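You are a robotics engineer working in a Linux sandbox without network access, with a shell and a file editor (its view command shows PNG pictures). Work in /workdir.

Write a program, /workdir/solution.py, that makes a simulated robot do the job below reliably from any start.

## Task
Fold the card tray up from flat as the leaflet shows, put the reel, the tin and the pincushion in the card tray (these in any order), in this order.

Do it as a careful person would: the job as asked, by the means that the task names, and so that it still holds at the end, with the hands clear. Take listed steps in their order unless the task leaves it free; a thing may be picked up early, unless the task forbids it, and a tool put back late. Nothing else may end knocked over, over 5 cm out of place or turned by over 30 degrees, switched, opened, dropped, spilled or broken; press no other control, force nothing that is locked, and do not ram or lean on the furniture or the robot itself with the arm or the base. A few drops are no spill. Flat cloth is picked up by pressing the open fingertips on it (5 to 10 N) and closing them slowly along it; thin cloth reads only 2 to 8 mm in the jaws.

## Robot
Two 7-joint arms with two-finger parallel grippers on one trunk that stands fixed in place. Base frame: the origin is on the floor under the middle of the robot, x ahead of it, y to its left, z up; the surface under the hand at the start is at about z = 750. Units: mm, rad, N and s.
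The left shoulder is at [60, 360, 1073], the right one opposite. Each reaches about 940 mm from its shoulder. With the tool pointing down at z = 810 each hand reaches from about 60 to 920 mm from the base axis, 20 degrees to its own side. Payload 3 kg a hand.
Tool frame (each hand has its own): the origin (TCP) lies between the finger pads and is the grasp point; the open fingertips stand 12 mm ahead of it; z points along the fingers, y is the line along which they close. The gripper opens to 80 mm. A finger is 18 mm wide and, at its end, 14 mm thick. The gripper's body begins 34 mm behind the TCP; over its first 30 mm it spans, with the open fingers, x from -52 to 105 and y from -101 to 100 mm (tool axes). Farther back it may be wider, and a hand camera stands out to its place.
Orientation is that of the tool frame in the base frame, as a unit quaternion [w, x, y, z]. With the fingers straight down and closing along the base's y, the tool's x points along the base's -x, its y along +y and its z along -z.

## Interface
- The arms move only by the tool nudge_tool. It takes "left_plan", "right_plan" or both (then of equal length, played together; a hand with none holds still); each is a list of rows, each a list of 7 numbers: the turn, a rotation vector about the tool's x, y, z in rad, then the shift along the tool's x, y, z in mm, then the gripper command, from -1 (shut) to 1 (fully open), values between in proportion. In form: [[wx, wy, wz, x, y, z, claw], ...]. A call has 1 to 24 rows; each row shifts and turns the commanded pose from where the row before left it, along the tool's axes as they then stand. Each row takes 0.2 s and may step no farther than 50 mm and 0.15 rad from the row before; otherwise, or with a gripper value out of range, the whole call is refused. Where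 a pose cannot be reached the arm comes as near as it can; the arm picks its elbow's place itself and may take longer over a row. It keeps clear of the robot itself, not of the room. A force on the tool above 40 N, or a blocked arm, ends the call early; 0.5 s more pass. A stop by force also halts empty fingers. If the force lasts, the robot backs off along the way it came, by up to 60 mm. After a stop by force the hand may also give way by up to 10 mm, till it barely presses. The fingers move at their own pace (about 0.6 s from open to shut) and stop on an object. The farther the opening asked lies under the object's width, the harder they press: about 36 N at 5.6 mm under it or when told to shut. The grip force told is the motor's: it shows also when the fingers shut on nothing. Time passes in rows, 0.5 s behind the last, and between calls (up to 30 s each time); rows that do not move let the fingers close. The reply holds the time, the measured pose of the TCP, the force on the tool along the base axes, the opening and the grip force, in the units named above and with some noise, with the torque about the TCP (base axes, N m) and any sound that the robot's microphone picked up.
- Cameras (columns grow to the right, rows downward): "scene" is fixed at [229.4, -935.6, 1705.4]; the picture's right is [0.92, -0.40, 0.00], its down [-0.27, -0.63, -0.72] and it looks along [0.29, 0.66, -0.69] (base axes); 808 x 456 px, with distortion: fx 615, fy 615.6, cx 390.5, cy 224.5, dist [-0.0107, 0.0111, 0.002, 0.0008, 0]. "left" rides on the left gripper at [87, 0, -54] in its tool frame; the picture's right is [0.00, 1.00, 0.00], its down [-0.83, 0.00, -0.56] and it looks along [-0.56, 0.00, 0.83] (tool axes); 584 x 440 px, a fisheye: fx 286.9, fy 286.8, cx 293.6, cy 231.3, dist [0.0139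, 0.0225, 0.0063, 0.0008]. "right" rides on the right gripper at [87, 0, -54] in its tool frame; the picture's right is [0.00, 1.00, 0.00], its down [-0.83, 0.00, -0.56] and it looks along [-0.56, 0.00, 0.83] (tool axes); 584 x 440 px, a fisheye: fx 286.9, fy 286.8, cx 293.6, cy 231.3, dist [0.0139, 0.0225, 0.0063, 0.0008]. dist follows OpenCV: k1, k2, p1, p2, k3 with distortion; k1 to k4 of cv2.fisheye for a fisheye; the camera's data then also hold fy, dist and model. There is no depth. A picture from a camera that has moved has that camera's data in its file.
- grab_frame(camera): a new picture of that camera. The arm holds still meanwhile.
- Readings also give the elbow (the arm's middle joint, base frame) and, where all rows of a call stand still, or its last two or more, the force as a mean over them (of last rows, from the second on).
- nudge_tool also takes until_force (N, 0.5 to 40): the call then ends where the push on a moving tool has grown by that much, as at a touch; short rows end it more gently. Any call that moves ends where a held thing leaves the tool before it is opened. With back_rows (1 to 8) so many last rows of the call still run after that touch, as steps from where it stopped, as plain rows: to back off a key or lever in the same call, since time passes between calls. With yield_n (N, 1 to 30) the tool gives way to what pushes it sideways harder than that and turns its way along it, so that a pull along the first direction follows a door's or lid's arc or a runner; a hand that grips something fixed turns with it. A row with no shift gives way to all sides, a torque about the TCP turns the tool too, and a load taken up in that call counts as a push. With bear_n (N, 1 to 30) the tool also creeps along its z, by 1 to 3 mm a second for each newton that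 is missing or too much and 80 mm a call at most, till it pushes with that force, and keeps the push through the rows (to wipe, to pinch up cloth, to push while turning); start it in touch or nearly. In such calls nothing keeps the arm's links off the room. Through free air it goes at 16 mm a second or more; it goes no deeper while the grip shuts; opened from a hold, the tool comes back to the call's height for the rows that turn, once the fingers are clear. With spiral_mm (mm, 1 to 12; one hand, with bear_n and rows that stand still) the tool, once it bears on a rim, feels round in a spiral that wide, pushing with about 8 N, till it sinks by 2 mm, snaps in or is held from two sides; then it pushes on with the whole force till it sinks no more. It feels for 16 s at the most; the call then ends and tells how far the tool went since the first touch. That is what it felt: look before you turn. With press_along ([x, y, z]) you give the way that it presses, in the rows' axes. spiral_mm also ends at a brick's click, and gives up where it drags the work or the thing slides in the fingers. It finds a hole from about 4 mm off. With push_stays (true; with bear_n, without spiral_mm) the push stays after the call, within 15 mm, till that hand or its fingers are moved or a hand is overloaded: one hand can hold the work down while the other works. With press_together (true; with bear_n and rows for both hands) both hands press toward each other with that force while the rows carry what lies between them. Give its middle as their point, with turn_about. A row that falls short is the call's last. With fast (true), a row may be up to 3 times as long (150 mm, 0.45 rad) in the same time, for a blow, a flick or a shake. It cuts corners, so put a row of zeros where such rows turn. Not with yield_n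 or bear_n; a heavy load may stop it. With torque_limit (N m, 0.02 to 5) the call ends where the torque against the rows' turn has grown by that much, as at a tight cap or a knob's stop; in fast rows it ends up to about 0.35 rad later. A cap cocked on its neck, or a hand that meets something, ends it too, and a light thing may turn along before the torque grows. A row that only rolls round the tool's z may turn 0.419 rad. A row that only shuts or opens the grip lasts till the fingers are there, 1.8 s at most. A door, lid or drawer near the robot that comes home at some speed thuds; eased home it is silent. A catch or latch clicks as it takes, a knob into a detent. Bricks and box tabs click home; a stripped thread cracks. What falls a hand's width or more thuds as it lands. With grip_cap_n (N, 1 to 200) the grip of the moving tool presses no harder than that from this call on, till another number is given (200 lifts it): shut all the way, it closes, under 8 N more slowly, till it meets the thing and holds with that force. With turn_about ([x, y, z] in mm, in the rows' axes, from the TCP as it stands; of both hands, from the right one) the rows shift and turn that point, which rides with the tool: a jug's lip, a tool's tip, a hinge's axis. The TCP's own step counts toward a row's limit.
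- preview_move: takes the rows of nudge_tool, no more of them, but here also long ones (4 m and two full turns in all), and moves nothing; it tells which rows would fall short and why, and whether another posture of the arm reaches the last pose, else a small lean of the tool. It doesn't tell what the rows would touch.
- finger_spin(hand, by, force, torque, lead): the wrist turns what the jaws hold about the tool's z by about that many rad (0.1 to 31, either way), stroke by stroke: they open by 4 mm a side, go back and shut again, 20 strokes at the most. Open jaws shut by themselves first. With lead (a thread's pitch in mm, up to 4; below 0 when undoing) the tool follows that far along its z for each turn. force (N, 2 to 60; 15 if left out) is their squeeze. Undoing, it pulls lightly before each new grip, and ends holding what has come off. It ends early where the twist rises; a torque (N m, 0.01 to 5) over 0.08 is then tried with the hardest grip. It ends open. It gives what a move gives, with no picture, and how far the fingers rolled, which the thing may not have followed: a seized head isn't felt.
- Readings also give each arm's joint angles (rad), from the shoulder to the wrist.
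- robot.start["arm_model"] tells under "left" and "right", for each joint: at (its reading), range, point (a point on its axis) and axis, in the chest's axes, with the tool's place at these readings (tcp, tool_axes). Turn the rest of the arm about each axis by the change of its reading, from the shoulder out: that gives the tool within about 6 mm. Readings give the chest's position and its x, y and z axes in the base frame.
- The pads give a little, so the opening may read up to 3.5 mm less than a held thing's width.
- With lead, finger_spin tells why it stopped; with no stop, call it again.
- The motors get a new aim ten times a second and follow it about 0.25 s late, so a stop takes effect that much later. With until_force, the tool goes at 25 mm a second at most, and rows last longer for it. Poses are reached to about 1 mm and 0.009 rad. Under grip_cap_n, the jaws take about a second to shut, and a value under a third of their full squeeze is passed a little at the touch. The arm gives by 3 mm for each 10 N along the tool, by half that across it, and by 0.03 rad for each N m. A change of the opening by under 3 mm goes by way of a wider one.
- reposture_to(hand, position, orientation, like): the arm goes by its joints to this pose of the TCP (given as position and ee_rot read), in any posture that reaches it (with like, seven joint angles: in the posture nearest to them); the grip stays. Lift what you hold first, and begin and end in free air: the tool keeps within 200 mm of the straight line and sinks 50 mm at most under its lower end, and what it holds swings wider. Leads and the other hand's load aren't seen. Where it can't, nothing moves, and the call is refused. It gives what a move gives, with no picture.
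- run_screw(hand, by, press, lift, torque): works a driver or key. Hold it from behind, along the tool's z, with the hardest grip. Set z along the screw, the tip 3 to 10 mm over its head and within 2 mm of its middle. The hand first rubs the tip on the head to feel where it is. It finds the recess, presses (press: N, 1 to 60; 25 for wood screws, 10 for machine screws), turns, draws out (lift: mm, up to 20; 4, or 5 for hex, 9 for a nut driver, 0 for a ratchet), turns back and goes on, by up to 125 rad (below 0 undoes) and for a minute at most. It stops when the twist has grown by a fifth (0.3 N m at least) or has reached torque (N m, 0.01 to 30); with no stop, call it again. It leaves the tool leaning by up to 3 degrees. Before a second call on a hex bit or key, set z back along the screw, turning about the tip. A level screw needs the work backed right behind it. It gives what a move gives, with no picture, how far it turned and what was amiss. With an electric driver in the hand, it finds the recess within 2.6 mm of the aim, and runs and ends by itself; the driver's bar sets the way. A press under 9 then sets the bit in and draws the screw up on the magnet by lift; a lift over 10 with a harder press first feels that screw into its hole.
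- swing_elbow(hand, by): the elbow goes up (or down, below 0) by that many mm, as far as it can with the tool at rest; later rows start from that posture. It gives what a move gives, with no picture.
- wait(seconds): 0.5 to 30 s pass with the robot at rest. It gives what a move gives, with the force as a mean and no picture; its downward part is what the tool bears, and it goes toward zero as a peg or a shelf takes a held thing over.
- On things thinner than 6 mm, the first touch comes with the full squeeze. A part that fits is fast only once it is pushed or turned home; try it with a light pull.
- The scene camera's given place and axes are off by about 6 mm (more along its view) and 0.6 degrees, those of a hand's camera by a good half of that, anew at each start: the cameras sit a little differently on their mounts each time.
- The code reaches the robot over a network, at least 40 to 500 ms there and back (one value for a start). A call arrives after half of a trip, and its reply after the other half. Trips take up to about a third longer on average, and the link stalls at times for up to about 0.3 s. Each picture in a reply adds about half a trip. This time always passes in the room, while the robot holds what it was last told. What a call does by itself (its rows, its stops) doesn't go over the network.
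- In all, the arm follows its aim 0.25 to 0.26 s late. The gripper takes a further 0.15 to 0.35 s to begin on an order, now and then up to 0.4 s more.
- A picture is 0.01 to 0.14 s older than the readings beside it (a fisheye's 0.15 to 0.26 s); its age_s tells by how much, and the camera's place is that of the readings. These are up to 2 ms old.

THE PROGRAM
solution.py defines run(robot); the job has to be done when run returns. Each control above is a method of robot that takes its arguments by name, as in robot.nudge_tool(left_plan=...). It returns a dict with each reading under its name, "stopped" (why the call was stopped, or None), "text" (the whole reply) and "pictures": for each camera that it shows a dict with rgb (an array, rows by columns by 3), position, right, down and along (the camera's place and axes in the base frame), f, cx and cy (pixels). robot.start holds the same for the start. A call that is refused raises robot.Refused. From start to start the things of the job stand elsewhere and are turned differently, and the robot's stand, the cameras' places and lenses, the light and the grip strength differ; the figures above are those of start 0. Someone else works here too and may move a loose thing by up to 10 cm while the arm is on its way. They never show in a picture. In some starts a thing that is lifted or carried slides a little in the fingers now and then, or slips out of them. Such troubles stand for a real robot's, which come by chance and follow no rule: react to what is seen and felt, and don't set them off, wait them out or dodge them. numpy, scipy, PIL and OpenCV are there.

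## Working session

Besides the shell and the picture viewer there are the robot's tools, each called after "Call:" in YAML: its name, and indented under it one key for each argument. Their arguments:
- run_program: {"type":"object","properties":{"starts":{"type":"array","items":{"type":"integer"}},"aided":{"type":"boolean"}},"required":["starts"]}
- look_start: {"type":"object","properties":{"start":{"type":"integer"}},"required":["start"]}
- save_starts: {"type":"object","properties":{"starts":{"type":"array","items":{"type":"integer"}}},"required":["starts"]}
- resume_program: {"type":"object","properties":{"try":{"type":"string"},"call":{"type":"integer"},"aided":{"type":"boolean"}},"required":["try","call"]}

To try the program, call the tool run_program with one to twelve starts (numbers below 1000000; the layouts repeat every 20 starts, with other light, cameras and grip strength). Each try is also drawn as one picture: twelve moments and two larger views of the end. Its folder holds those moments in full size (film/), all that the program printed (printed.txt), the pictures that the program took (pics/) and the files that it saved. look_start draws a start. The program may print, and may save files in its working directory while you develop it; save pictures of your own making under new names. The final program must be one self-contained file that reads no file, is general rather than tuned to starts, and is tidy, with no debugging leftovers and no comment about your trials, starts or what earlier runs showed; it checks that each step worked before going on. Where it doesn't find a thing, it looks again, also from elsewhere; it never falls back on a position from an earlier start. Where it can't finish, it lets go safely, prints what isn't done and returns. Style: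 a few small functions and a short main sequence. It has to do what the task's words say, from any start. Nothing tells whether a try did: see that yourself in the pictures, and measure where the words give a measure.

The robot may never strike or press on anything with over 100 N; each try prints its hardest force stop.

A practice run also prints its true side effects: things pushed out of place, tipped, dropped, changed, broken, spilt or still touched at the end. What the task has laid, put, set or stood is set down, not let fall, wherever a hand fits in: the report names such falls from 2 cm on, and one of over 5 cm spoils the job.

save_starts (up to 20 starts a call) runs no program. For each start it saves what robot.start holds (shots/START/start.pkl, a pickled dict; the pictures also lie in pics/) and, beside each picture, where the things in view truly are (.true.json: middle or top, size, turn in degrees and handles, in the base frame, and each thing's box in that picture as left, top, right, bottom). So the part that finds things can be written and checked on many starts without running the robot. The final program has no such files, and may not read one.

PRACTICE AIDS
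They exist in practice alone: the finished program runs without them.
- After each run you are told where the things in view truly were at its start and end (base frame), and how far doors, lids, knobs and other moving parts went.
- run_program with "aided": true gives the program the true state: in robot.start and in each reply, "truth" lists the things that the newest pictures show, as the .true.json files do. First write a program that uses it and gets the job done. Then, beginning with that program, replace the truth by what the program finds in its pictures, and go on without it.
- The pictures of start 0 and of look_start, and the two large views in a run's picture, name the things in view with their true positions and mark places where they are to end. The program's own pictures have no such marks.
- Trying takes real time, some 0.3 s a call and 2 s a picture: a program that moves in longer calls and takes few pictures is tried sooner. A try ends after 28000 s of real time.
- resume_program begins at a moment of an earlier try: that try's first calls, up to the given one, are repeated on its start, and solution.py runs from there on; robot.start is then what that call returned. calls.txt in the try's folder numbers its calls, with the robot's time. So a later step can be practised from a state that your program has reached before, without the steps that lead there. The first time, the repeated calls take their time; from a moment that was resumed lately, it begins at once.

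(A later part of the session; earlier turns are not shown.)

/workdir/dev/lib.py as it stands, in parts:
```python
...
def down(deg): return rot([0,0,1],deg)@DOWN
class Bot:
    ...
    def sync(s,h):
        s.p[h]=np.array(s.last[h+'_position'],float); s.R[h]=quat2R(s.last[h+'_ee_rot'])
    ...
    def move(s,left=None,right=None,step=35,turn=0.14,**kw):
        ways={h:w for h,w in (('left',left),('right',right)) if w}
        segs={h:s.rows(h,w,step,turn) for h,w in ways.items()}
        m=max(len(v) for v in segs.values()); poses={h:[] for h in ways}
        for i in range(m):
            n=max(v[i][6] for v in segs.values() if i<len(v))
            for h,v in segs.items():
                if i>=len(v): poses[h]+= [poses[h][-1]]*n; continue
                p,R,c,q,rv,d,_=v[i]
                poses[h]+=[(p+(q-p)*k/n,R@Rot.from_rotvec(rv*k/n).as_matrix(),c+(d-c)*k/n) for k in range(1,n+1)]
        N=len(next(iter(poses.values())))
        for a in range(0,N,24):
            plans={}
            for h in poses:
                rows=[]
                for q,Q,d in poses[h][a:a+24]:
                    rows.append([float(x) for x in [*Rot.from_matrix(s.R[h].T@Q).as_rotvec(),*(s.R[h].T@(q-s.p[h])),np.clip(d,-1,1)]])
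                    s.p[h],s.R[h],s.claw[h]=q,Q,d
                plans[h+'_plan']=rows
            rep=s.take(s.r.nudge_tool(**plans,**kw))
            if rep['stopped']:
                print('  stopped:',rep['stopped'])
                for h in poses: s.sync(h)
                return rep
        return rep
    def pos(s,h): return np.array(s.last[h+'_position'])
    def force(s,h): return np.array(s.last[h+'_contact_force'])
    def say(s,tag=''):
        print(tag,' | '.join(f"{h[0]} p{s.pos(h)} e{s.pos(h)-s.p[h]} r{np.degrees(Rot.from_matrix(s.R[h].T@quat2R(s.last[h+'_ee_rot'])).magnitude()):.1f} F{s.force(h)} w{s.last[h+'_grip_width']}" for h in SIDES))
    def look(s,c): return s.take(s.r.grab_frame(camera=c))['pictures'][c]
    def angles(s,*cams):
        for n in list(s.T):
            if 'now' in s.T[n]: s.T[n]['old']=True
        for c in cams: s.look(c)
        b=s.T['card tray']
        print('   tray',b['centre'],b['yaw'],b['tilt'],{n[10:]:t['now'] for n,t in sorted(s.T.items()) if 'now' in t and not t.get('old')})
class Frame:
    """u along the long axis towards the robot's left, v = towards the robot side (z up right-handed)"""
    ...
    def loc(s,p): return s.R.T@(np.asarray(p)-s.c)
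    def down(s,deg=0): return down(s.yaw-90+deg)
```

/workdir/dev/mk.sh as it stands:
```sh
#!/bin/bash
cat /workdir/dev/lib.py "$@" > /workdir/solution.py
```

Call:
run_program:
  starts: [0]
  aided: true

```text
start 0: the program ran to its end; ended at 81 s after 38 calls; force stops 0; side effects: kit tray is still touched; picture: runs/003_start0/film.png
truly, at the start (base frame, mm): card tray middle [562.0, -28.0, 751.0], turned 78.0 degrees; reel middle [585.0, -404.0, 774.0], turned -109.0 degrees; card tray inside top [558.0, -28.0, 753.0], turned 78.0 degrees; tin middle [502.0, -370.0, 764.0], turned 116.0 degrees; pincushion middle [598.0, 286.0, 767.0], turned 129.0 degrees; card tray left inner wall middle [521.0, -226.0, 751.0], turned to 0.0 degrees (shut 90.0, open 0.0); card tray right wall top middle [597.0, 138.0, 751.0], turned to 0.0 degrees (shut 90.0, open 0.0); card tray right inner wall middle [603.0, 169.0, 751.0], turned to 0.0 degrees (shut 90.0, open 0.0); card tray right outer wall middle [590.0, 106.0, 751.0], turned to 0.0 degrees (shut 90.0, open 0.0); card tray right back ear middle [497.0, 123.0, 751.0], turned to 0.0 degrees (shut 90.0, open 0.0); card tray left wall top middle [528.0, -195.0, 751.0], turned to 0.0 degrees (shut 90.0, open 0.0); card tray left outer wall middle [534.0, -163.0, 751.0], turned to 0.0 degrees (shut 90.0, open 0.0); card tray left front ear middle [627.0, -179.0, 751.0], turned to 0.0 degrees (shut 90.0, open 0.0); card tray right front ear middle [682.0, 84.0, 751.0], turned to 0.0 degrees (shut 90.0, open 0.0); card tray left back ear middle [443.0, -141.0, 751.0], turned to 0.0 degrees (shut 90.0, open 0.0); card tray back wall middle [468.0, -9.0, 751.0], turned to 0.0 degrees (shut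 90.0, open 0.0)
truly, at the end (base frame, mm): card tray middle [565.0, -29.0, 751.0], turned 78.0 degrees; reel middle [585.0, -404.0, 774.0], turned -109.0 degrees; card tray inside top [561.0, -28.0, 753.0], turned 78.0 degrees; tin middle [502.0, -370.0, 764.0], turned 116.0 degrees; pincushion middle [598.0, 286.0, 767.0], turned 129.0 degrees; card tray right outer wall middle [594.0, 106.0, 752.0], turned to 0.0 degrees (shut 90.0, open 0.0); card tray right front ear middle [685.0, 83.0, 752.0], turned to 0.0 degrees (shut 90.0, open 0.0); card tray right wall top middle [601.0, 137.0, 752.0], turned to -0.0 degrees (shut 90.0, open 0.0); card tray back wall middle [471.0, -8.0, 751.0], turned to -0.0 degrees (shut 90.0, open 0.0); card tray left back ear middle [444.0, -140.0, 751.0], turned to -0.0 degrees (shut 90.0, open 0.0); card tray right inner wall middle [607.0, 169.0, 752.0], turned to -0.0 degrees (shut 90.0, open 0.0); card tray front wall middle [658.0, -49.0, 752.0], turned to 0.0 degrees (shut 90.0, open 0.0); card tray right back ear middle [501.0, 123.0, 751.0], turned to 0.0 degrees (shut 90.0, open 0.0); card tray left outer wall middle [535.0, -163.0, 751.0], turned to -0.0 degrees (shut 90.0, open 0.0); card tray left wall top middle [529.0, -195.0, 751.0], turned to -0.0 degrees (shut 90.0, open 0.0); card tray left inner wall middle [522.0, -226.0, 751.0], turned to 0.0 degrees (shut 90.0, open 0.0)
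truly, parts that move: card tray left inner wall turns from 90 (shut) to 0 (open) degrees: 0 at the start, 0 to 0 on the way, 0 at the end; card tray right wall top turns from 90 (shut) to 0 (open) degrees: 0 at the start, 0 to 0 on the way, -0 at the end; card tray right inner wall turns from 90 (shut) to 0 (open) degrees: 0 at the start, 0 to 0 on the way, -0 at the end; card tray right outer wall turns from 90 (shut) to 0 (open) degrees: 0 at the start, 0 to 0 on the way, 0 at the end; card tray right back ear turns from 90 (shut) to 0 (open) degrees: 0 at the start, 0 to 0 on the way, 0 at the end; card tray left wall top turns from 90 (shut) to 0 (open) degrees: 0 at the start, 0 to 0 on the way, -0 at the end; card tray left outer wall turns from 90 (shut) to 0 (open) degrees: 0 at the start, 0 to 0 on the way, -0 at the end; card tray left front ear turns from 90 (shut) to 0 (open) degrees: 0 at the start, 0 to 0 on the way, 0 at the end
[ 0.  -0.6  0.3] w0.1
   tray [564.0, -29.0, 751.0] 78.0 0 {'back wall': -0.0, 'front wall': 0.0, 'left back ear': 0.0, 'left inner wall': -0.0, 'left outer wall': 0.0, 'left wall top': -0.0, 'right back ear': 0.0, 'right front ear': 0.0, 'right inner wall': -0.0, 'right outer wall': 0.0, 'right wall top': -0.0}
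back l p[611.9  58.4 765.4] e[-0.2  0.   0. ] r0.0 F[-0.7 -0.5  0.8] w0.0 | r p[411.1 -57.9 791.6] e[-1.5 -0.3  1.6] r0.0 F[-0.4 -0.6  0.7] w0.1
   tray [564.0, -28.0, 751.0] 78.0 0 {'back wall': -0.0, 'front wall': 0.0, 'left back ear': 0.0, 'left inner wall': -0.0, 'left outer wall': 0.0, 'left wall top': -0.0, 'right back ear': 0.0, 'right front ear': 0.0, 'right inner wall': -0.0, 'right outer wall': 0.0, 'right wall top': -0.0}
push35 l p[612.   58.5 765.4] e[-0.1  0.1  0. ] r0.0 F[-0.4  0.3  0.5] w0.0 | r p[515.5 -78.9 788.9] e[ 0.2  0.5 -1.1] r0.0 F[ 0.3  0.6 -0.4] w0.1
   tray [564.0, -29.0, 751.0] 78.0 0 {'back wall': -0.0, 'front wall': 0.0, 'left back ear': 0.0, 'left inner wall': -0.0, 'left outer wall': 0.0, 'left wall top': -0.0, 'right back ear': 0.0, 'right front ear': 0.0, 'right inner wall': -0.0, 'right outer wall': 0.0, 'right wall top': -0.0}
back l p[611.9  58.4 765.4] e[-0.2  0.   0. ] r0.0 F[0.1 0.2 0.3] w0.0 | r p[412.  -57.7 790.5] e[-0.6 -0.1  0.5] r0.0 F[ 0.8 -0.4 -0.6] w0.1
   tray [565.0, -29.0, 751.0] 78.0 0 {'back wall': -0.0, 'front wall': 0.0, 'left back ear': 0.0, 'left inner wall': -0.0, 'left outer wall': 0.0, 'left wall top': -0.0, 'right back ear': 0.0, 'right front ear': 0.0, 'right inner wall': -0.0, 'right outer wall': 0.0, 'right wall top': -0.0}
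   tray [565.0, -29.0, 751.0] 78.0 0 {'back wall': -0.0, 'front wall': 0.0, 'left back ear': 0.0, 'left inner wall': -0.0, 'left outer wall': 0.0, 'left wall top': -0.0, 'right back ear': 0.0, 'right front ear': 0.0, 'right inner wall': -0.0, 'right outer wall': 0.0, 'right wall top': -0.0}
   tray [565.0, -29.0, 751.0] 78.0 0 {'back wall': -0.0, 'front wall': 0.0, 'left back ear': 0.0, 'left inner wall': 0.0, 'left outer wall': 0.0, 'left wall top': -0.0, 'right back ear': 0.0, 'right front ear': 0.0, 'right inner wall': -0.0, 'right outer wall': 0.0, 'right wall top': -0.0}
   tray [565.0, -29.0, 751.0] 78.0 0 {'back wall': -0.0, 'front wall': 0.0, 'left back ear': -0.0, 'left inner wall': 0.0, 'left outer wall': -0.0, 'left wall top': -0.0, 'right back ear': 0.0, 'right front ear': 0.0, 'right inner wall': -0.0, 'right outer wall': 0.0, 'right wall top': -0.0}
```

```bash
cd /workdir/runs/003_start0; grep -v "   tray" printed.txt | cut -c1-170 | head -16
```

```text
  stopped: stopped in row 6 (right hand): the force on the tool changed by as much as was asked; the commanded pose now lies on the row's line, as far along as the tool g
touch table l p[610.7  59.2 775.4] e[-0.4  0.5  0.4] r0.2 F[-0.6 -0.1  0.7] w0.0 | r p[403.6 -55.8 762.5] e[0. 0. 0.] r0.0 F[-1.1  0.2  0.1] w0.1
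hold l p[611.8  58.4 765.3] e[ 0.7 -0.3  7.3] r0.2 F[-3.   1.2 11.4] w0.0 | r p[402.5 -55.3 762.3] e[-0.3  0.2 -0.5] r0.0 F[ 1.  -0.1  3.4] w0.1
  stopped: stopped in row 13 (left hand): the force on the tool changed by as much as was asked; the commanded pose now lies on the row's line, as far along as the tool g
touch edge l p[612.1  58.4 765.4] e[0. 0. 0.] r0.0 F[-0.4  0.4  0.6] w0.0 | r p[414.4 -58.  762.9] e[0. 0. 0.] r0.0 F[ 0.2 -0.1  1.1] w0.1
edge at 138.13723514377696
press l p[611.9  58.4 765.4] e[-0.2  0.   0. ] r0.0 F[-0.5 -0.2  1. ] w0.0 | r p[413.7 -58.8 763. ] e[-1.7 -0.6  0.2] r0.0 F[ 0.  -0.2 -0.2] w0.1
arc10 l p[612.   58.5 765.4] e[-0.1  0.1  0. ] r0.0 F[ 0.2 -0.2  0.4] w0.0 | r p[415.2 -58.2 773.3] e[-1.   0.2  0.5] r0.0 F[-0.1  0.  -0.2] w0.1
arc25 l p[611.9  58.4 765.4] e[-0.2  0.   0. ] r0.0 F[-1.  -0.3  0.3] w0.0 | r p[419.7 -58.9 786.2] e[-1.   0.4 -0.9] r0.0 F[ 0.5 -0.2  0.3] w0.1
arc45 l p[611.9  58.5 765.4] e[-0.2  0.1  0. ] r0.0 F[ 0.8  0.9 -0.5] w0.0 | r p[430.4 -61.9 802.2] e[-1.5 -0.2 -1.3] r0.0 F[ 0.8 -0.3 -0.4] w0.1
arc60 l p[611.9  58.4 765.4] e[-0.2  0.   0. ] r0.0 F[0.7 0.2 0.3] w0.0 | r p[442.5 -64.5 812.7] e[-1.  -0.3  0.1] r0.0 F[-0.4  0.9  0.1] w0.1
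push95 l p[612.   58.4 765.4] e[-0.1  0.   0. ] r0.0 F[-0.3  0.2  1. ] w0.0 | r p[456.7 -66.6 806.6] e[ 0.1  0.3 -0.4] r0.0 F[ 1.5 -0.3  0.5] w0.1
push82 l p[611.9  58.4 765.4] e[-0.2  0.   0. ] r0.0 F[ 0.1 -0.3  1.2] w0.0 | r p[468.5 -70.3 796.3] e[-0.8 -0.7 -0.7] r0.0 F[-1.1  0.   0.1] w0.1
back l p[611.9  58.4 765.4] e[-0.2  0.   0. ] r0.0 F[ 0.5  0.  -0.2] w0.0 | r p[410.9 -58.3 797. ] e[-1.7 -0.7  0. ] r0.0 F[-1.1 -0.6 -0.2] w0.1
push65 l p[611.9  58.4 765.4] e[-0.2  0.   0. ] r0.0 F[-0.8 -0.2  0.4] w0.0 | r p[484.4 -73.3 788.9] e[-1.5 -0.1 -1.1] r0.0 F[ 0.  -0.5 -0.1] w0.1
back l p[611.9  58.4 765.4] e[-0.2  0.   0. ] r0.0 F[-0.2 -0.1 -0.1] w0.0 | r p[412.6 -58.7 790.8] e[ 0.  -1.1  0.8] r0.0 F[ 0.7  0.2 -0.5] w0.1
```

```bash
cd /workdir; python3 - <<'E'
s=open('dev/lib.py').read()
s=s.replace("print('  stopped:',rep['stopped'])","print('  stopped:',rep['stopped'][:90])")
s=s.replace("""    def say(s,tag=''):
        print(tag,' | '.join(f"{h[0]} p{s.pos(h)} e""","""    def say(s,tag=''):
        F=s.F
        print(tag,' | '.join(f"{h[0]} p{F.loc(s.pos(h))} e""")
s=s.replace("e{s.pos(h)-s.p[h]}","e{F.R.T@(s.pos(h)-s.p[h])}").replace("F{s.force(h)}","F{F.R.T@s.force(h)}")
s=s.replace("""        print('   tray',b['centre'],b['yaw'],b['tilt'],{n[10:]:t['now'] for n,t in sorted(s.T.items()) if 'now' in t and not t.get('old')})""",
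"""        print('   tray',s.F.loc(b['centre']),b['yaw'],b['tilt'],' '.join(''.join(w[0] for w in n[10:].split()).upper()+'=%d'%t['now']+('?' if t.get('old') else '') for n,t in sorted(s.T.items()) if 'now' in t and abs(t['now'])>0.6))
    def hold(s,h,n=15):
        s.move(**{h:[(None,None)]*4},bear_n=n,push_stays=True); s.sync(h)""")
open('dev/lib.py','w').write(s)
E
cat > dev/e2.py <<'E'
def run(robot):
    b=Bot(robot)
    t=b.T['card tray']; b.F=F=Frame(t['centre'],t['yaw'])
    H=[(None,None)]
    b.move(left=[(F(95,-30,200),F.down(-90),0),(F(95,-30,18),None)],right=[(F(-60,150,200),F.down(90),0),(F(-60,150,25),None)])
    b.hold('left',20); b.say('hold')
    b.move(right=[(F(-60,150,5),None)],step=3,until_force=2); b.say('touch table')
    z0=b.pos('right')[2]-750
    b.move(right=[(F(-60,130,z0+0.5),None)],step=1,until_force=4); b.say('touch edge')
    v0=F.loc(b.pos('right'))[1]; print('edge at',v0)
    r=57.5; 
    def arc(a,d=2.0): 
        return F(-60,v0-d-r*(1-np.cos(np.radians(a))),z0+0.3+r*np.sin(np.radians(a)))
    b.move(right=[(arc(0),None),(None,None),(None,None)]); b.say('press')
    for a0,a1 in [(0,10),(10,25),(25,45),(45,60)]:
        b.move(right=[(arc(a),None) for a in np.linspace(a0,a1,5)[1:]]+H*2); b.say(f'arc{a1}'); b.angles('right')
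    for v,z in [(95,45),(82,35)]:
        b.move(right=[(F(-60,v,z+12),None)]+H*2,step=4); b.say(f'push{v}'); b.angles('right')
    b.move(right=[(F(-60,140,47),None)]+H*2,step=10); b.say('back'); b.angles('right','scene')
    for v in (65,50,35):
        b.move(right=[(F(-60,v,40),None)]+H*2,step=8); b.say(f'push{v}'); b.angles('right')
        b.move(right=[(F(-60,140,40),None)]+H*2,step=10); b.angles('right')
    for i in range(3):
        robot.wait(seconds=10); b.angles('right')
E
dev/mk.sh dev/e2.py
```

```text
(no output)
```

Call:
run_program:
  starts: [0]
  aided: true

```text
start 0: the program ran to its end; ended at 80 s after 38 calls; force stops 0; side effects: kit tray is still touched; picture: runs/004_start0/film.png
truly, at the start (base frame, mm): card tray middle [562.0, -28.0, 751.0], turned 78.0 degrees; reel middle [585.0, -404.0, 774.0], turned -109.0 degrees; card tray inside top [558.0, -28.0, 753.0], turned 78.0 degrees; tin middle [502.0, -370.0, 764.0], turned 116.0 degrees; pincushion middle [598.0, 286.0, 767.0], turned 129.0 degrees; card tray left inner wall middle [521.0, -226.0, 751.0], turned to 0.0 degrees (shut 90.0, open 0.0); card tray right wall top middle [597.0, 138.0, 751.0], turned to 0.0 degrees (shut 90.0, open 0.0); card tray right inner wall middle [603.0, 169.0, 751.0], turned to 0.0 degrees (shut 90.0, open 0.0); card tray right outer wall middle [590.0, 106.0, 751.0], turned to 0.0 degrees (shut 90.0, open 0.0); card tray right back ear middle [497.0, 123.0, 751.0], turned to 0.0 degrees (shut 90.0, open 0.0); card tray left wall top middle [528.0, -195.0, 751.0], turned to 0.0 degrees (shut 90.0, open 0.0); card tray left outer wall middle [534.0, -163.0, 751.0], turned to 0.0 degrees (shut 90.0, open 0.0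); card tray left front ear middle [627.0, -179.0, 751.0], turned to 0.0 degrees (shut 90.0, open 0.0); card tray right front ear middle [682.0, 84.0, 751.0], turned to 0.0 degrees (shut 90.0, open 0.0); card tray left back ear middle [443.0, -141.0, 751.0], turned to 0.0 degrees (shut 90.0, open 0.0); card tray back wall middle [468.0, -9.0, 751.0], turned to 0.0 degrees (shut 90.0, open 0.0)
truly, at the end (base frame, mm): card tray middle [564.0, -30.0, 751.0], turned 78.0 degrees; reel middle [585.0, -404.0, 774.0], turned -109.0 degrees; card tray inside top [561.0, -29.0, 753.0], turned 78.0 degrees; tin middle [502.0, -370.0, 764.0], turned 116.0 degrees; pincushion middle [598.0, 286.0, 767.0], turned 129.0 degrees; card tray right outer wall middle [593.0, 105.0, 752.0], turned to 0.1 degrees (shut 90.0, open 0.0); card tray right front ear middle [685.0, 82.0, 752.0], turned to 0.0 degrees (shut 90.0, open 0.0); card tray right wall top middle [600.0, 136.0, 752.0], turned to -0.0 degrees (shut 90.0, open 0.0); card tray back wall middle [471.0, -10.0, 752.0], turned to 0.0 degrees (shut 90.0, open 0.0); card tray left back ear middle [444.0, -142.0, 752.0], turned to -0.0 degrees (shut 90.0, open 0.0); card tray right inner wall middle [606.0, 167.0, 752.0], turned to -0.0 degrees (shut 90.0, open 0.0); card tray front wall middle [658.0, -50.0, 752.0], turned to 0.0 degrees (shut 90.0, open 0.0); card tray right back ear middle [500.0, 121.0, 751.0], turned to 0.0 degrees (shut 90.0, open 0.0); card tray left outer wall middle [536.0, -164.0, 752.0], turned to -0.0 degrees (shut 90.0, open 0.0); card tray left wall top middle [529.0, -196.0, 752.0], turned to -0.0 degrees (shut 90.0, open 0.0); card tray left inner wall middle [523.0, -227.0, 752.0], turned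 to -0.0 degrees (shut 90.0, open 0.0)
truly, parts that move: card tray left inner wall turns from 90 (shut) to 0 (open) degrees: 0 at the start, 0 to 0 on the way, -0 at the end; card tray right wall top turns from 90 (shut) to 0 (open) degrees: 0 at the start, 0 to 0 on the way, -0 at the end; card tray right inner wall turns from 90 (shut) to 0 (open) degrees: 0 at the start, 0 to 0 on the way, -0 at the end; card tray right outer wall turns from 90 (shut) to 0 (open) degrees: 0 at the start, 0 to 0.1 on the way, 0.1 at the end; card tray right back ear turns from 90 (shut) to 0 (open) degrees: 0 at the start, 0 to 0 on the way, 0 at the end; card tray left wall top turns from 90 (shut) to 0 (open) degrees: 0 at the start, 0 to 0 on the way, -0 at the end; card tray left outer wall turns from 90 (shut) to 0 (open) degrees: 0 at the start, 0 to 0 on the way, -0 at the end; card tray left front ear turns from 90 (shut) to 0 (open) degrees: 0 at the start, 0 to 0 on the way, 0 at the end
. ] r0.0 F[ 1.2  6.7 20.8] w0.0 | r p[-59.8 149.7  12.3] e[0. 0. 0.] r0.0 F[-0.4 -0.3  0.8] w0.1
  stopped: stopped in row 6 (right hand): the force on the tool changed by as much as was asked; the 
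touch edge l p[ 94.5 -31.3  15.1] e[-0.1 -0.2  0. ] r0.2 F[ 2.3  6.1 20.4] w0.0 | r p[-60.  145.4  12.2] e[0. 0. 0.] r0.0 F[0.2 0.  0.9] w0.1
edge at 145.39395064521358
press l p[ 94.5 -31.4  15.1] e[-0.  -0.3  0. ] r0.2 F[ 3.4  6.3 19.8] w0.0 | r p[-59.8 144.3  12.6] e[0.2 0.9 0. ] r0.0 F[0.3 0.8 0.2] w0.1
arc10 l p[ 94.4 -31.5  15.1] e[-0.1 -0.3  0. ] r0.2 F[ 2.   5.9 19.5] w0.0 | r p[-59.8 142.8  21.9] e[ 0.2  0.3 -0.7] r0.0 F[ 0.2 -0.3 -1.1] w0.1
   tray [-0.8 -1.2  1. ] 78.0 0 
arc25 l p[ 94.4 -31.6  15.1] e[-0.1 -0.4  0. ] r0.2 F[ 2.1  4.9 19.5] w0.0 | r p[-59.9 138.5  36.5] e[ 0.1  0.5 -0.4] r0.0 F[-0.7 -0.6 -0.2] w0.1
   tray [-0.8 -1.2  1. ] 78.0 0 
arc45 l p[ 94.3 -31.7  15.1] e[-0.2 -0.6  0. ] r0.2 F[ 1.8  5.1 19.6] w0.0 | r p[-60.5 127.   54.4] e[-0.5  0.4  1.1] r0.0 F[-0.1 -0.5 -0.4] w0.1
   tray [-0.6 -2.2  1. ] 78.0 0 
arc60 l p[ 94.5 -31.9  15.1] e[-0.1 -0.7  0. ] r0.2 F[ 1.8  4.8 18.7] w0.0 | r p[-60.1 115.6  62.8] e[-0.1  1.   0.4] r0.0 F[-0.1  0.6  0.5] w0.1
   tray [-0.6 -2.2  1. ] 78.0 0 
push95 l p[ 94.4 -31.9  15.1] e[-0.1 -0.7  0. ] r0.2 F[ 1.2  4.3 19.7] w0.0 | r p[-59.4  95.4  56.1] e[ 0.6  0.4 -0.9] r0.0 F[-0.1  0.5  0.5] w0.1
   tray [-0.6 -2.2  1. ] 78.0 0 
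push82 l p[ 94.4 -32.   15.1] e[-0.1 -0.8  0. ] r0.2 F[ 2.9  4.8 19. ] w0.0 | r p[-60.3  82.9  47.8] e[-0.3  0.9  0.8] r0.0 F[ 0.3 -0.3 -0.3] w0.1
   tray [-0.6 -2.2  1. ] 78.0 0 
back l p[ 94.3 -32.1  15.1] e[-0.2 -1.   0. ] r0.2 F[ 1.6  4.5 18.2] w0.0 | r p[-60.4 140.   46.9] e[-0.4 -0.  -0.1] r0.0 F[-0.3 -0.3  0.3] w0.1
   tray [-0.6 -2.2  1. ] 78.0 0 
push65 l p[ 94.4 -32.2  15.1] e[-0.2 -1.1  0. ] r0.2 F[ 2.2  3.4 18.7] w0.0 | r p[-59.9  64.7  40.8] e[ 0.1 -0.3  0.8] r0.0 F[-0.2  0.1 -1.2] w0.1
   tray [-0.6 -2.2  1. ] 78.0 0 
   tray [-0.6 -2.2  1. ] 78.0 0 
push50 l p[ 94.2 -32.4  15.1] e[-0.3 -1.3  0. ] r0.2 F[ 2.3  5.3 21.1] w0.0 | r p[-59.8  50.   40.3] e[ 0.2 -0.   0.3] r0.0 F[-0.3  0.3 -0.1] w0.1
   tray [-0.6 -2.2  1. ] 78.0 0 
   tray [-1.5 -2.4  1. ] 78.0 0 
push35 l p[ 94.1 -32.4  15. ] e[-0.4 -1.3 -0.1] r0.2 F[ 1.9  4.6 20.8] w0.0 | r p[-59.   35.1  39.9] e[ 1.   0.1 -0.1] r0.0 F[ 0.6 -0.2 -0.4] w0.1
   tray [-1.5 -2.4  1. ] 78.0 0 
   tray [-1.5 -2.4  1. ] 78.0 0 
   tray [-1.5 -2.4  1. ] 78.0 0 
   tray [-1.5 -2.4  1. ] 78.0 0 
   tray [-1.5 -2.4  1. ] 78.0 0
```

```bash
cd /workdir; cat > dev/e2.py <<'E'
def run(robot):
    b=Bot(robot)
    t=b.T['card tray']; b.F=F=Frame(t['centre'],t['yaw'])
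    H=[(None,None)]
    b.move(left=[(F(95,-30,200),F.down(-90),0),(F(95,-30,18),None)],right=[(F(-60,150,200),F.down(90),0),(F(-60,150,25),None)])
    b.hold('left',20)
    b.move(right=[(F(-60,146,5),None)],step=3,until_force=2); b.say('touch table')
    z0=b.pos('right')[2]-750
    b.move(right=[(F(-60,142,z0+0.8),None)],step=2); b.say('near')
    inw=[float(x) for x in b.R['right'].T@-F.v]
    b.move(right=H*8,bear_n=6,press_along=inw); b.say('touch edge'); b.sync('right')
    v0=F.loc(b.pos('right'))[1]; 
    r=57.5; 
    def arc(a,d=0.0): 
        return F(-60,v0-d-r*(1-np.cos(np.radians(a))),z0+0.8+r*np.sin(np.radians(a)))
    for a0,a1 in [(0,10),(10,25),(25,45),(45,60)]:
        am=np.radians((a0+a1)/2); inw=[float(x) for x in b.R['right'].T@(-F.v*np.cos(am)-np.array([0,0,np.sin(am)]))]
        b.move(right=[(arc(a),None) for a in np.linspace(a0,a1,7)[1:]]+H*2,bear_n=6,press_along=inw); b.say(f'arc{a1}'); b.angles('right')
    b.sync('right')
    for v,z in [(95,45),(82,35)]:
        b.move(right=[(F(-60,v,z+12),None)]+H*2,step=4); b.say(f'push{v}'); b.angles('right')
    b.move(right=[(F(-60,140,47),None)]+H*2,step=10); b.angles('right','scene')
    for v in (65,50,35):
        b.move(right=[(F(-60,v,40),None)]+H*2,step=8); b.say(f'push{v}'); b.angles('right')
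        b.move(right=[(F(-60,140,40),None)]+H*2,step=10); b.angles('right')
    for i in range(2):
        robot.wait(seconds=10); b.angles('right')
E
dev/mk.sh dev/e2.py
```

```text
(no output)
```

Call:
run_program:
  starts: [0]
  aided: true

```text
start 0: the program ran to its end; ended at 72 s after 36 calls; force stops 0; side effects: kit tray is still touched; picture: runs/005_start0/film.png
truly, at the start (base frame, mm): card tray middle [562.0, -28.0, 751.0], turned 78.0 degrees; reel middle [585.0, -404.0, 774.0], turned -109.0 degrees; card tray inside top [558.0, -28.0, 753.0], turned 78.0 degrees; tin middle [502.0, -370.0, 764.0], turned 116.0 degrees; pincushion middle [598.0, 286.0, 767.0], turned 129.0 degrees; card tray left inner wall middle [521.0, -226.0, 751.0], turned to 0.0 degrees (shut 90.0, open 0.0); card tray right wall top middle [597.0, 138.0, 751.0], turned to 0.0 degrees (shut 90.0, open 0.0); card tray right inner wall middle [603.0, 169.0, 751.0], turned to 0.0 degrees (shut 90.0, open 0.0); card tray right outer wall middle [590.0, 106.0, 751.0], turned to 0.0 degrees (shut 90.0, open 0.0); card tray right back ear middle [497.0, 123.0, 751.0], turned to 0.0 degrees (shut 90.0, open 0.0); card tray left wall top middle [528.0, -195.0, 751.0], turned to 0.0 degrees (shut 90.0, open 0.0); card tray left outer wall middle [534.0, -163.0, 751.0], turned to 0.0 degrees (shut 90.0, open 0.0); card tray left front ear middle [627.0, -179.0, 751.0], turned to 0.0 degrees (shut 90.0, open 0.0); card tray right front ear middle [682.0, 84.0, 751.0], turned to 0.0 degrees (shut 90.0, open 0.0); card tray left back ear middle [443.0, -141.0, 751.0], turned to 0.0 degrees (shut 90.0, open 0.0); card tray back wall middle [468.0,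 -9.0, 751.0], turned to 0.0 degrees (shut 90.0, open 0.0)
truly, at the end (base frame, mm): card tray middle [568.0, -31.0, 751.0], turned 79.0 degrees; reel middle [585.0, -404.0, 774.0], turned -109.0 degrees; card tray inside top [564.0, -30.0, 753.0], turned 79.0 degrees; tin middle [502.0, -370.0, 764.0], turned 116.0 degrees; pincushion middle [598.0, 286.0, 767.0], turned 129.0 degrees; card tray right outer wall middle [593.0, 104.0, 752.0], turned to 0.8 degrees (shut 90.0, open 0.0); card tray right front ear middle [686.0, 84.0, 752.0], turned to 1.2 degrees (shut 90.0, open 0.0); card tray right wall top middle [599.0, 136.0, 752.0], turned to -0.0 degrees (shut 90.0, open 0.0); card tray back wall middle [474.0, -13.0, 752.0], turned to 0.0 degrees (shut 90.0, open 0.0); card tray left back ear middle [451.0, -146.0, 752.0], turned to -0.0 degrees (shut 90.0, open 0.0); card tray right inner wall middle [605.0, 168.0, 753.0], turned to -0.0 degrees (shut 90.0, open 0.0); card tray front wall middle [662.0, -48.0, 752.0], turned to 0.1 degrees (shut 90.0, open 0.0); card tray right back ear middle [500.0, 119.0, 752.0], turned to 0.5 degrees (shut 90.0, open 0.0); card tray left outer wall middle [543.0, -166.0, 752.0], turned to -0.0 degrees (shut 90.0, open 0.0); card tray left wall top middle [537.0, -198.0, 752.0], turned to -0.0 degrees (shut 90.0, open 0.0); card tray left inner wall middle [531.0, -229.0, 752.0], turned to 0.0 degrees (shut 90.0, open 0.0)
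truly, parts that move: card tray left inner wall turns from 90 (shut) to 0 (open) degrees: 0 at the start, 0 to 0 on the way, 0 at the end; card tray right wall top turns from 90 (shut) to 0 (open) degrees: 0 at the start, 0 to 0 on the way, -0 at the end; card tray right inner wall turns from 90 (shut) to 0 (open) degrees: 0 at the start, 0 to 0 on the way, -0 at the end; card tray right outer wall turns from 90 (shut) to 0 (open) degrees: 0 at the start, 0 to 0.9 on the way, 0.8 at the end; card tray right back ear turns from 90 (shut) to 0 (open) degrees: 0 at the start, 0 to 0.6 on the way, 0.5 at the end; card tray left wall top turns from 90 (shut) to 0 (open) degrees: 0 at the start, 0 to 0 on the way, -0 at the end; card tray left outer wall turns from 90 (shut) to 0 (open) degrees: 0 at the start, 0 to 0 on the way, -0 at the end; card tray left front ear turns from 90 (shut) to 0 (open) degrees: 0 at the start, 0 to 0 on the way, 0 at the end
 6 (right hand): the force on the tool changed by as much as was asked; the 
touch table l p[ 94.5 -31.2  15.1] e[-0.1 -0.1  0. ] r0.0 F[ 1.4  6.4 20.2] w0.0 | r p[-60.1 147.4  12.3] e[0. 0. 0.] r0.0 F[-0.6 -0.2  0.8] w0.1
near l p[ 94.5 -31.3  15.1] e[-0.1 -0.2  0. ] r0.0 F[ 2.5  6.2 20.6] w0.0 | r p[-59.8 141.8  13.9] e[ 0.2 -0.2  0.8] r0.0 F[ 0.5 -0.2  0.1] w0.1
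touch edge l p[ 94.7 -32.4  15.1] e[ 0.2 -1.3  0. ] r0.3 F[ 2.2  5.  20.2] w0.0 | r p[-60.9 133.4  13.9] e[-0.9 -8.6  0.8] r0.2 F[-1.8  4.2  1.4] w0.1
arc10 l p[ 94.8 -33.5  15.2] e[ 0.3 -2.4  0.1] r0.3 F[ 2.   0.8 19.8] w0.0 | r p[-60.4 130.5  21.2] e[-0.4 -2.  -1.9] r0.1 F[-3.   4.1 -2.8] w0.1
   tray [-0.9 -5.3  2. ] 79.0 0 BW=6
arc25 l p[ 94.5 -34.4  15.1] e[-0.  -3.3  0. ] r0.4 F[ 1.6 -0.4 17.4] w0.0 | r p[-59.4 117.6  34.7] e[  0.6 -10.3  -2.7] r0.2 F[-0.4  0.8  0.5] w0.1
   tray [-1.7 -6.5  1. ] 79.0 0 RFE=1 ROW=0
arc45 l p[ 94.5 -34.4  15.1] e[-0.  -3.3  0. ] r0.4 F[ 1.8 -1.4 20.1] w0.0 | r p[-58.7  95.1  43.9] e[  1.3 -21.4  -9.9] r0.2 F[ 0.4 -0.  -0.4] w0.1
   tray [-1.7 -6.5  1. ] 79.0 0 RFE=1 ROW=0
arc60 l p[ 94.5 -34.3  15.1] e[-0.  -3.2  0. ] r0.4 F[ 0.9  1.4 20.9] w0.0 | r p[-58.4  75.3  42.5] e[  1.6 -29.3 -20.4] r0.2 F[ 0.3 -0.5  0.6] w0.1
   tray [-1.7 -6.5  1. ] 79.0 0 RFE=1 ROW=0
push95 l p[ 94.5 -34.4  15.1] e[-0.  -3.3  0. ] r0.4 F[ 1.3  1.5 20.7] w0.0 | r p[-60.   94.9  56.6] e[-0.  -0.1 -0.4] r0.0 F[ 0.4 -0.1  0.3] w0.1
   tray [-1.7 -6.5  1. ] 79.0 0 RFE=1 ROW=0
push82 l p[ 94.4 -34.4  15.1] e[-0.1 -3.3  0. ] r0.4 F[ 1.4  1.4 20.7] w0.0 | r p[-60.4  81.3  46.9] e[-0.4 -0.7 -0.1] r0.0 F[ 0.1 -0.6  0.2] w0.1
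   tray [-1.7 -6.5  1. ] 79.0 0 RFE=1 ROW=0
   tray [-1.7 -6.5  1. ] 79.0 0 RFE=1 ROW=0
push65 l p[ 94.4 -34.4  15.1] e[-0.1 -3.3  0. ] r0.4 F[ 0.5  0.8 20.7] w0.0 | r p[-59.8  64.7  40.6] e[ 0.2 -0.3  0.6] r0.0 F[-0.6 -0.  -0.4] w0.1
   tray [-1.7 -6.5  1. ] 79.0 0 RFE=1 ROW=0
   tray [-1.7 -6.5  1. ] 79.0 0 RFE=1 ROW=0
push50 l p[ 94.4 -34.4  15.1] e[-0.1 -3.3  0. ] r0.4 F[ 2.6  1.7 21.7] w0.0 | r p[-58.9  49.6  40.7] e[ 1.1 -0.4  0.7] r0.0 F[-0.4 -0.4 -0.1] w0.1
   tray [-1.7 -6.5  1. ] 79.0 0 RFE=1 ROW=0
   tray [-1.7 -6.5  1. ] 79.0 0 RFE=1 ROW=0
push35 l p[ 94.4 -34.4  15.1] e[-0.1 -3.3  0. ] r0.4 F[ 0.  -0.5 21. ] w0.0 | r p[-60.7  34.7  39.3] e[-0.7 -0.3 -0.7] r0.0 F[-0.3  0.  -0.4] w0.1
   tray [-1.7 -6.5  1. ] 79.0 0 RFE=1 ROW=0
   tray [-1.7 -6.5  1. ] 79.0 0 RFE=1 ROW=0
   tray [-1.7 -6.5  1. ] 79.0 0 RFE=1 ROW=0
   tray [-1.7 -6.5  1. ] 79.0 0 RFE=1 ROW=0
```

```bash
cd /workdir; python3 - <<'E'
s=open('dev/lib.py').read()
s=s.replace("""    def hold(s,h,n=15):""","""    def one(s,h,tag=''):
        F=s.F; print(tag,f"p{F.loc(s.pos(h))} F{F.R.T@s.force(h)} w{s.last[h+'_grip_width']}",end='')
    def hold(s,h,n=15):""")
s=s.replace("print('  stopped:',rep['stopped'][:90])","print('  stopped:',rep['stopped'][:90]) if 'as much as was asked' not in rep['stopped'] else None")
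open('dev/lib.py','w').write(s)
E
cat > dev/e2.py <<'E'
def run(robot):
    b=Bot(robot)
    t=b.T['card tray']; b.F=F=Frame(t['centre'],t['yaw'])
    H=[(None,None)]; U=-45
    b.move(left=[(F(75,-65,200),F.down(-90),80),(F(75,-65,18),None)],right=[(F(U,150,200),F.down(90),0),(F(U,150,25),None)])
    b.hold('left',30)
    b.move(right=[(F(U,146,5),None)],step=3,until_force=2); b.say('touch table')
    z0=b.pos('right')[2]-750
    b.move(right=[(F(U,140,z0+0.3),None)],step=2); b.say('near')
    inw=[float(x) for x in b.R['right'].T@-F.v]
    b.move(right=H*6,bear_n=9,press_along=inw); b.say('touch edge'); b.sync('right')
    v0=F.loc(b.pos('right'))[1]; 
    r=57.5; 
    def arc(a,d=0.0): 
        return F(U,v0-d-r*(1-np.cos(np.radians(a))),z0+0.8+r*np.sin(np.radians(a)))
    for a0,a1 in [(0,5),(5,12),(12,25),(25,45),(45,60)]:
        am=np.radians((a0+a1)/2); inw=[float(x) for x in b.R['right'].T@(-F.v*np.cos(am)-np.array([0,0,np.sin(am)]))]
        b.move(right=[(arc(a),None) for a in np.linspace(a0,a1,5)[1:]]+H*2,bear_n=9,press_along=inw); b.one('right',f'arc{a1}'); b.angles('right')
    b.sync('right')
    for v,z in [(95,45),(82,35)]:
        b.move(right=[(F(U-20,v,z+12),None)]+H*2,step=4); b.one('right',f'push{v}'); b.angles('right')
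    U=-65
    b.move(right=[(F(U,140,47),None)]+H*2,step=10); b.angles('right','scene')
    for v in (65,50):
        b.move(right=[(F(U,v,40),None)]+H*2,step=8); b.one('right',f'push{v}'); b.angles('right')
        b.move(right=[(F(U,140,40),None)]+H*2,step=10); b.angles('right')
    for i in range(2):
        robot.wait(seconds=10); b.angles('right')
E
dev/mk.sh dev/e2.py
```

```text
(no output)
```

Call:
run_program:
  starts: [0]
  aided: true

```text
start 0: the program ran to its end; ended at 63 s after 34 calls; force stops 1, the hardest at 40 N; side effects: kit tray is still touched; picture: runs/006_start0/film.png
truly, at the start (base frame, mm): card tray middle [562.0, -28.0, 751.0], turned 78.0 degrees; reel middle [585.0, -404.0, 774.0], turned -109.0 degrees; card tray inside top [558.0, -28.0, 753.0], turned 78.0 degrees; tin middle [502.0, -370.0, 764.0], turned 116.0 degrees; pincushion middle [598.0, 286.0, 767.0], turned 129.0 degrees; card tray left inner wall middle [521.0, -226.0, 751.0], turned to 0.0 degrees (shut 90.0, open 0.0); card tray right wall top middle [597.0, 138.0, 751.0], turned to 0.0 degrees (shut 90.0, open 0.0); card tray right inner wall middle [603.0, 169.0, 751.0], turned to 0.0 degrees (shut 90.0, open 0.0); card tray right outer wall middle [590.0, 106.0, 751.0], turned to 0.0 degrees (shut 90.0, open 0.0); card tray right back ear middle [497.0, 123.0, 751.0], turned to 0.0 degrees (shut 90.0, open 0.0); card tray left wall top middle [528.0, -195.0, 751.0], turned to 0.0 degrees (shut 90.0, open 0.0); card tray left outer wall middle [534.0, -163.0, 751.0], turned to 0.0 degrees (shut 90.0, open 0.0); card tray left front ear middle [627.0, -179.0, 751.0], turned to 0.0 degrees (shut 90.0, open 0.0); card tray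 right front ear middle [682.0, 84.0, 751.0], turned to 0.0 degrees (shut 90.0, open 0.0); card tray left back ear middle [443.0, -141.0, 751.0], turned to 0.0 degrees (shut 90.0, open 0.0); card tray back wall middle [468.0, -9.0, 751.0], turned to 0.0 degrees (shut 90.0, open 0.0)
truly, at the end (base frame, mm): card tray middle [571.0, -33.0, 751.0], turned 80.0 degrees; reel middle [585.0, -404.0, 774.0], turned -109.0 degrees; card tray inside top [567.0, -32.0, 753.0], turned 80.0 degrees; tin middle [502.0, -370.0, 764.0], turned 116.0 degrees; pincushion middle [598.0, 286.0, 767.0], turned 129.0 degrees; card tray right front ear middle [686.0, 84.0, 752.0], turned to 0.2 degrees (shut 90.0, open 0.0); card tray front wall middle [665.0, -49.0, 751.0], turned to 0.0 degrees (shut 90.0, open 0.0); card tray back wall middle [479.0, -17.0, 763.0], turned to 23.3 degrees (shut 90.0, open 0.0); card tray right outer wall middle [594.0, 103.0, 752.0], turned to 0.0 degrees (shut 90.0, open 0.0); card tray left back ear middle [457.0, -150.0, 762.0], turned to 0.0 degrees (shut 90.0, open 0.0); card tray right wall top middle [599.0, 135.0, 752.0], turned to -0.0 degrees (shut 90.0, open 0.0); card tray right inner wall middle [605.0, 166.0, 752.0], turned to -0.0 degrees (shut 90.0, open 0.0); card tray right back ear middle [503.0, 116.0, 762.0], turned to 0.0 degrees (shut 90.0, open 0.0); card tray left outer wall middle [548.0, -168.0, 752.0], turned to 0.6 degrees (shut 90.0, open 0.0); card tray left wall top middle [542.0, -200.0, 752.0], turned to -0.1 degrees (shut 90.0, open 0.0); card tray left front ear middle [641.0, -181.0, 752.0], turned to 0.1 degrees (shut 90.0, open 0.0)
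truly, parts that move: card tray left inner wall turns from 90 (shut) to 0 (open) degrees: 0 at the start, -0.1 to 0 on the way, -0.1 at the end; card tray right wall top turns from 90 (shut) to 0 (open) degrees: 0 at the start, 0 to 0 on the way, -0 at the end; card tray right inner wall turns from 90 (shut) to 0 (open) degrees: 0 at the start, 0 to 0 on the way, -0 at the end; card tray right outer wall turns from 90 (shut) to 0 (open) degrees: 0 at the start, 0 to 0 on the way, 0 at the end; card tray right back ear turns from 90 (shut) to 0 (open) degrees: 0 at the start, 0 to 0 on the way, 0 at the end; card tray left wall top turns from 90 (shut) to 0 (open) degrees: 0 at the start, -0.1 to 0 on the way, -0.1 at the end; card tray left outer wall turns from 90 (shut) to 0 (open) degrees: 0 at the start, 0 to 0.7 on the way, 0.6 at the end; card tray left front ear turns from 90 (shut) to 0 (open) degrees: 0 at the start, 0 to 0.1 on the way, 0.1 at the end
touch table l p[ 74.6 -66.4  14.9] e[-0.1 -0.1  0. ] r0.1 F[ 5.  11.6 30.9] w80.2 | r p[-44.3 146.6  12.2] e[0. 0. 0.] r0.0 F[ 0.5 -1.1  1.9] w0.0
near l p[ 74.6 -66.6  14.9] e[-0.2 -0.2  0. ] r0.1 F[ 3.7 11.2 30.5] w80.2 | r p[-45.2 140.7  13. ] e[-0.2  0.7  0.5] r0.0 F[ 0.4 -0.2 -0.7] w0.0
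touch edge l p[ 74.2 -68.7  15. ] e[-0.5 -2.4  0.1] r0.3 F[ 3.   5.5 30.1] w80.2 | r p[-46.4 132.5  12.6] e[-1.4 -7.5  0.1] r0.4 F[-3.2  8.2  2.2] w0.0
arc5 p[-46.3 131.7  16.7] F[-4.1  8.9 -1.1] w0.0   tray [-1.1 -4.3  1. ] 79.0 0 BW=4
arc12 p[-46.6 130.4  22.6] F[-4.6  8.4 -0.8] w0.0   tray [-0.9 -5.3  1. ] 79.0 0 BW=10
arc25 p[-46.5 125.6  35.1] F[-6.9 10.2 -0.3] w0.0   tray [-1.7 -6.5  1. ] 79.0 0 BW=22
arc45 p[-46.5 113.7  53.5] F[-5.2  6.6  2.5] w0.0   tray [-1.7 -6.5  1. ] 79.0 0 BW=44
arc60 p[-46.1 105.1  60.2] F[-7.   8.5  5.1] w0.0   tray [-0.7 -6.3  1. ] 79.0 0 BW=55
  stopped: stopped in row 5 (right hand): the force on the tool passed its limit at 40 N (the reading
push95 p[-49.7  98.5  60.9] F[-0.5 -0.3 -0.9] w13.7   tray [-3.  -9.8  1. ] 80.0 0 BW=25 LOW=0
push82 p[-64.3  83.8  46.4] F[-0.7 -0.1 -0.3] w0.0   tray [-3.  -9.8  1. ] 80.0 0 BW=25 LOW=0
   tray [-3.  -9.8  1. ] 80.0 0 BW=25 LOW=0
push65 p[-63.9  66.2  40. ] F[1.7 1.3 0.7] w0.0   tray [-3.  -9.8  1. ] 80.0 0 BW=25 LOW=0
   tray [-3.  -9.8  1. ] 80.0 0 BW=24 LOW=0
push50 p[-64.2  51.1  40.3] F[-0.8 -0.9  0.1] w0.0   tray [-3.  -9.8  1. ] 80.0 0 BW=23
   tray [-3.  -9.8  1. ] 80.0 0 BW=23
   tray [-3.  -9.8  1. ] 80.0 0 BW=23
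   tray [-3.  -9.8  1. ] 80.0 0 BW=23
```

```bash
cd /workdir; tail -3 runs/006_start0/calls.txt; cat > dev/e3.py <<'E'
def run(robot):
    b=Bot(robot); b.look('right')
    t=b.T['card tray']; b.F=F=Frame(t['centre'],t['yaw'])
    H=[(None,None)]; U=-65
    b.move(left=[(b.pos('left')+[0,0,20],None),(F(150,0,35),None),(F(150,0,18),None)]); b.hold('left',25)
    def arc(a,d=10):
        a=np.radians(a); return F(U,66.5+58.5*np.cos(a)+1.5*np.sin(a)+13.5,1.5+58.5*np.sin(a)-d+12)
    b.move(right=[(F(U,150,45),None),(F(U,150,26),None),(arc(23),None)],step=10)
    for a0,a1 in [(23,45),(45,65),(65,85)]:
        b.move(right=[(arc(a),None) for a in np.linspace(a0,a1,6)[1:]]+H*3); b.one('right',f'arc{a1}'); b.angles('right')
    for v in (80,60,45,30,15):
        b.move(right=[(F(U,v,50),None)]+H*3,step=6); b.one('right',f'push{v}'); b.angles('right')
        b.move(right=[(F(U,120,50),None)]+H*2,step=10); b.angles('right')
    for i in range(3):
        robot.wait(seconds=20); b.angles('right')
E
dev/mk.sh dev/e3.py
```

```text
32 52.2 s grab_frame
33 62.9 s wait
34 63.0 s grab_frame
```

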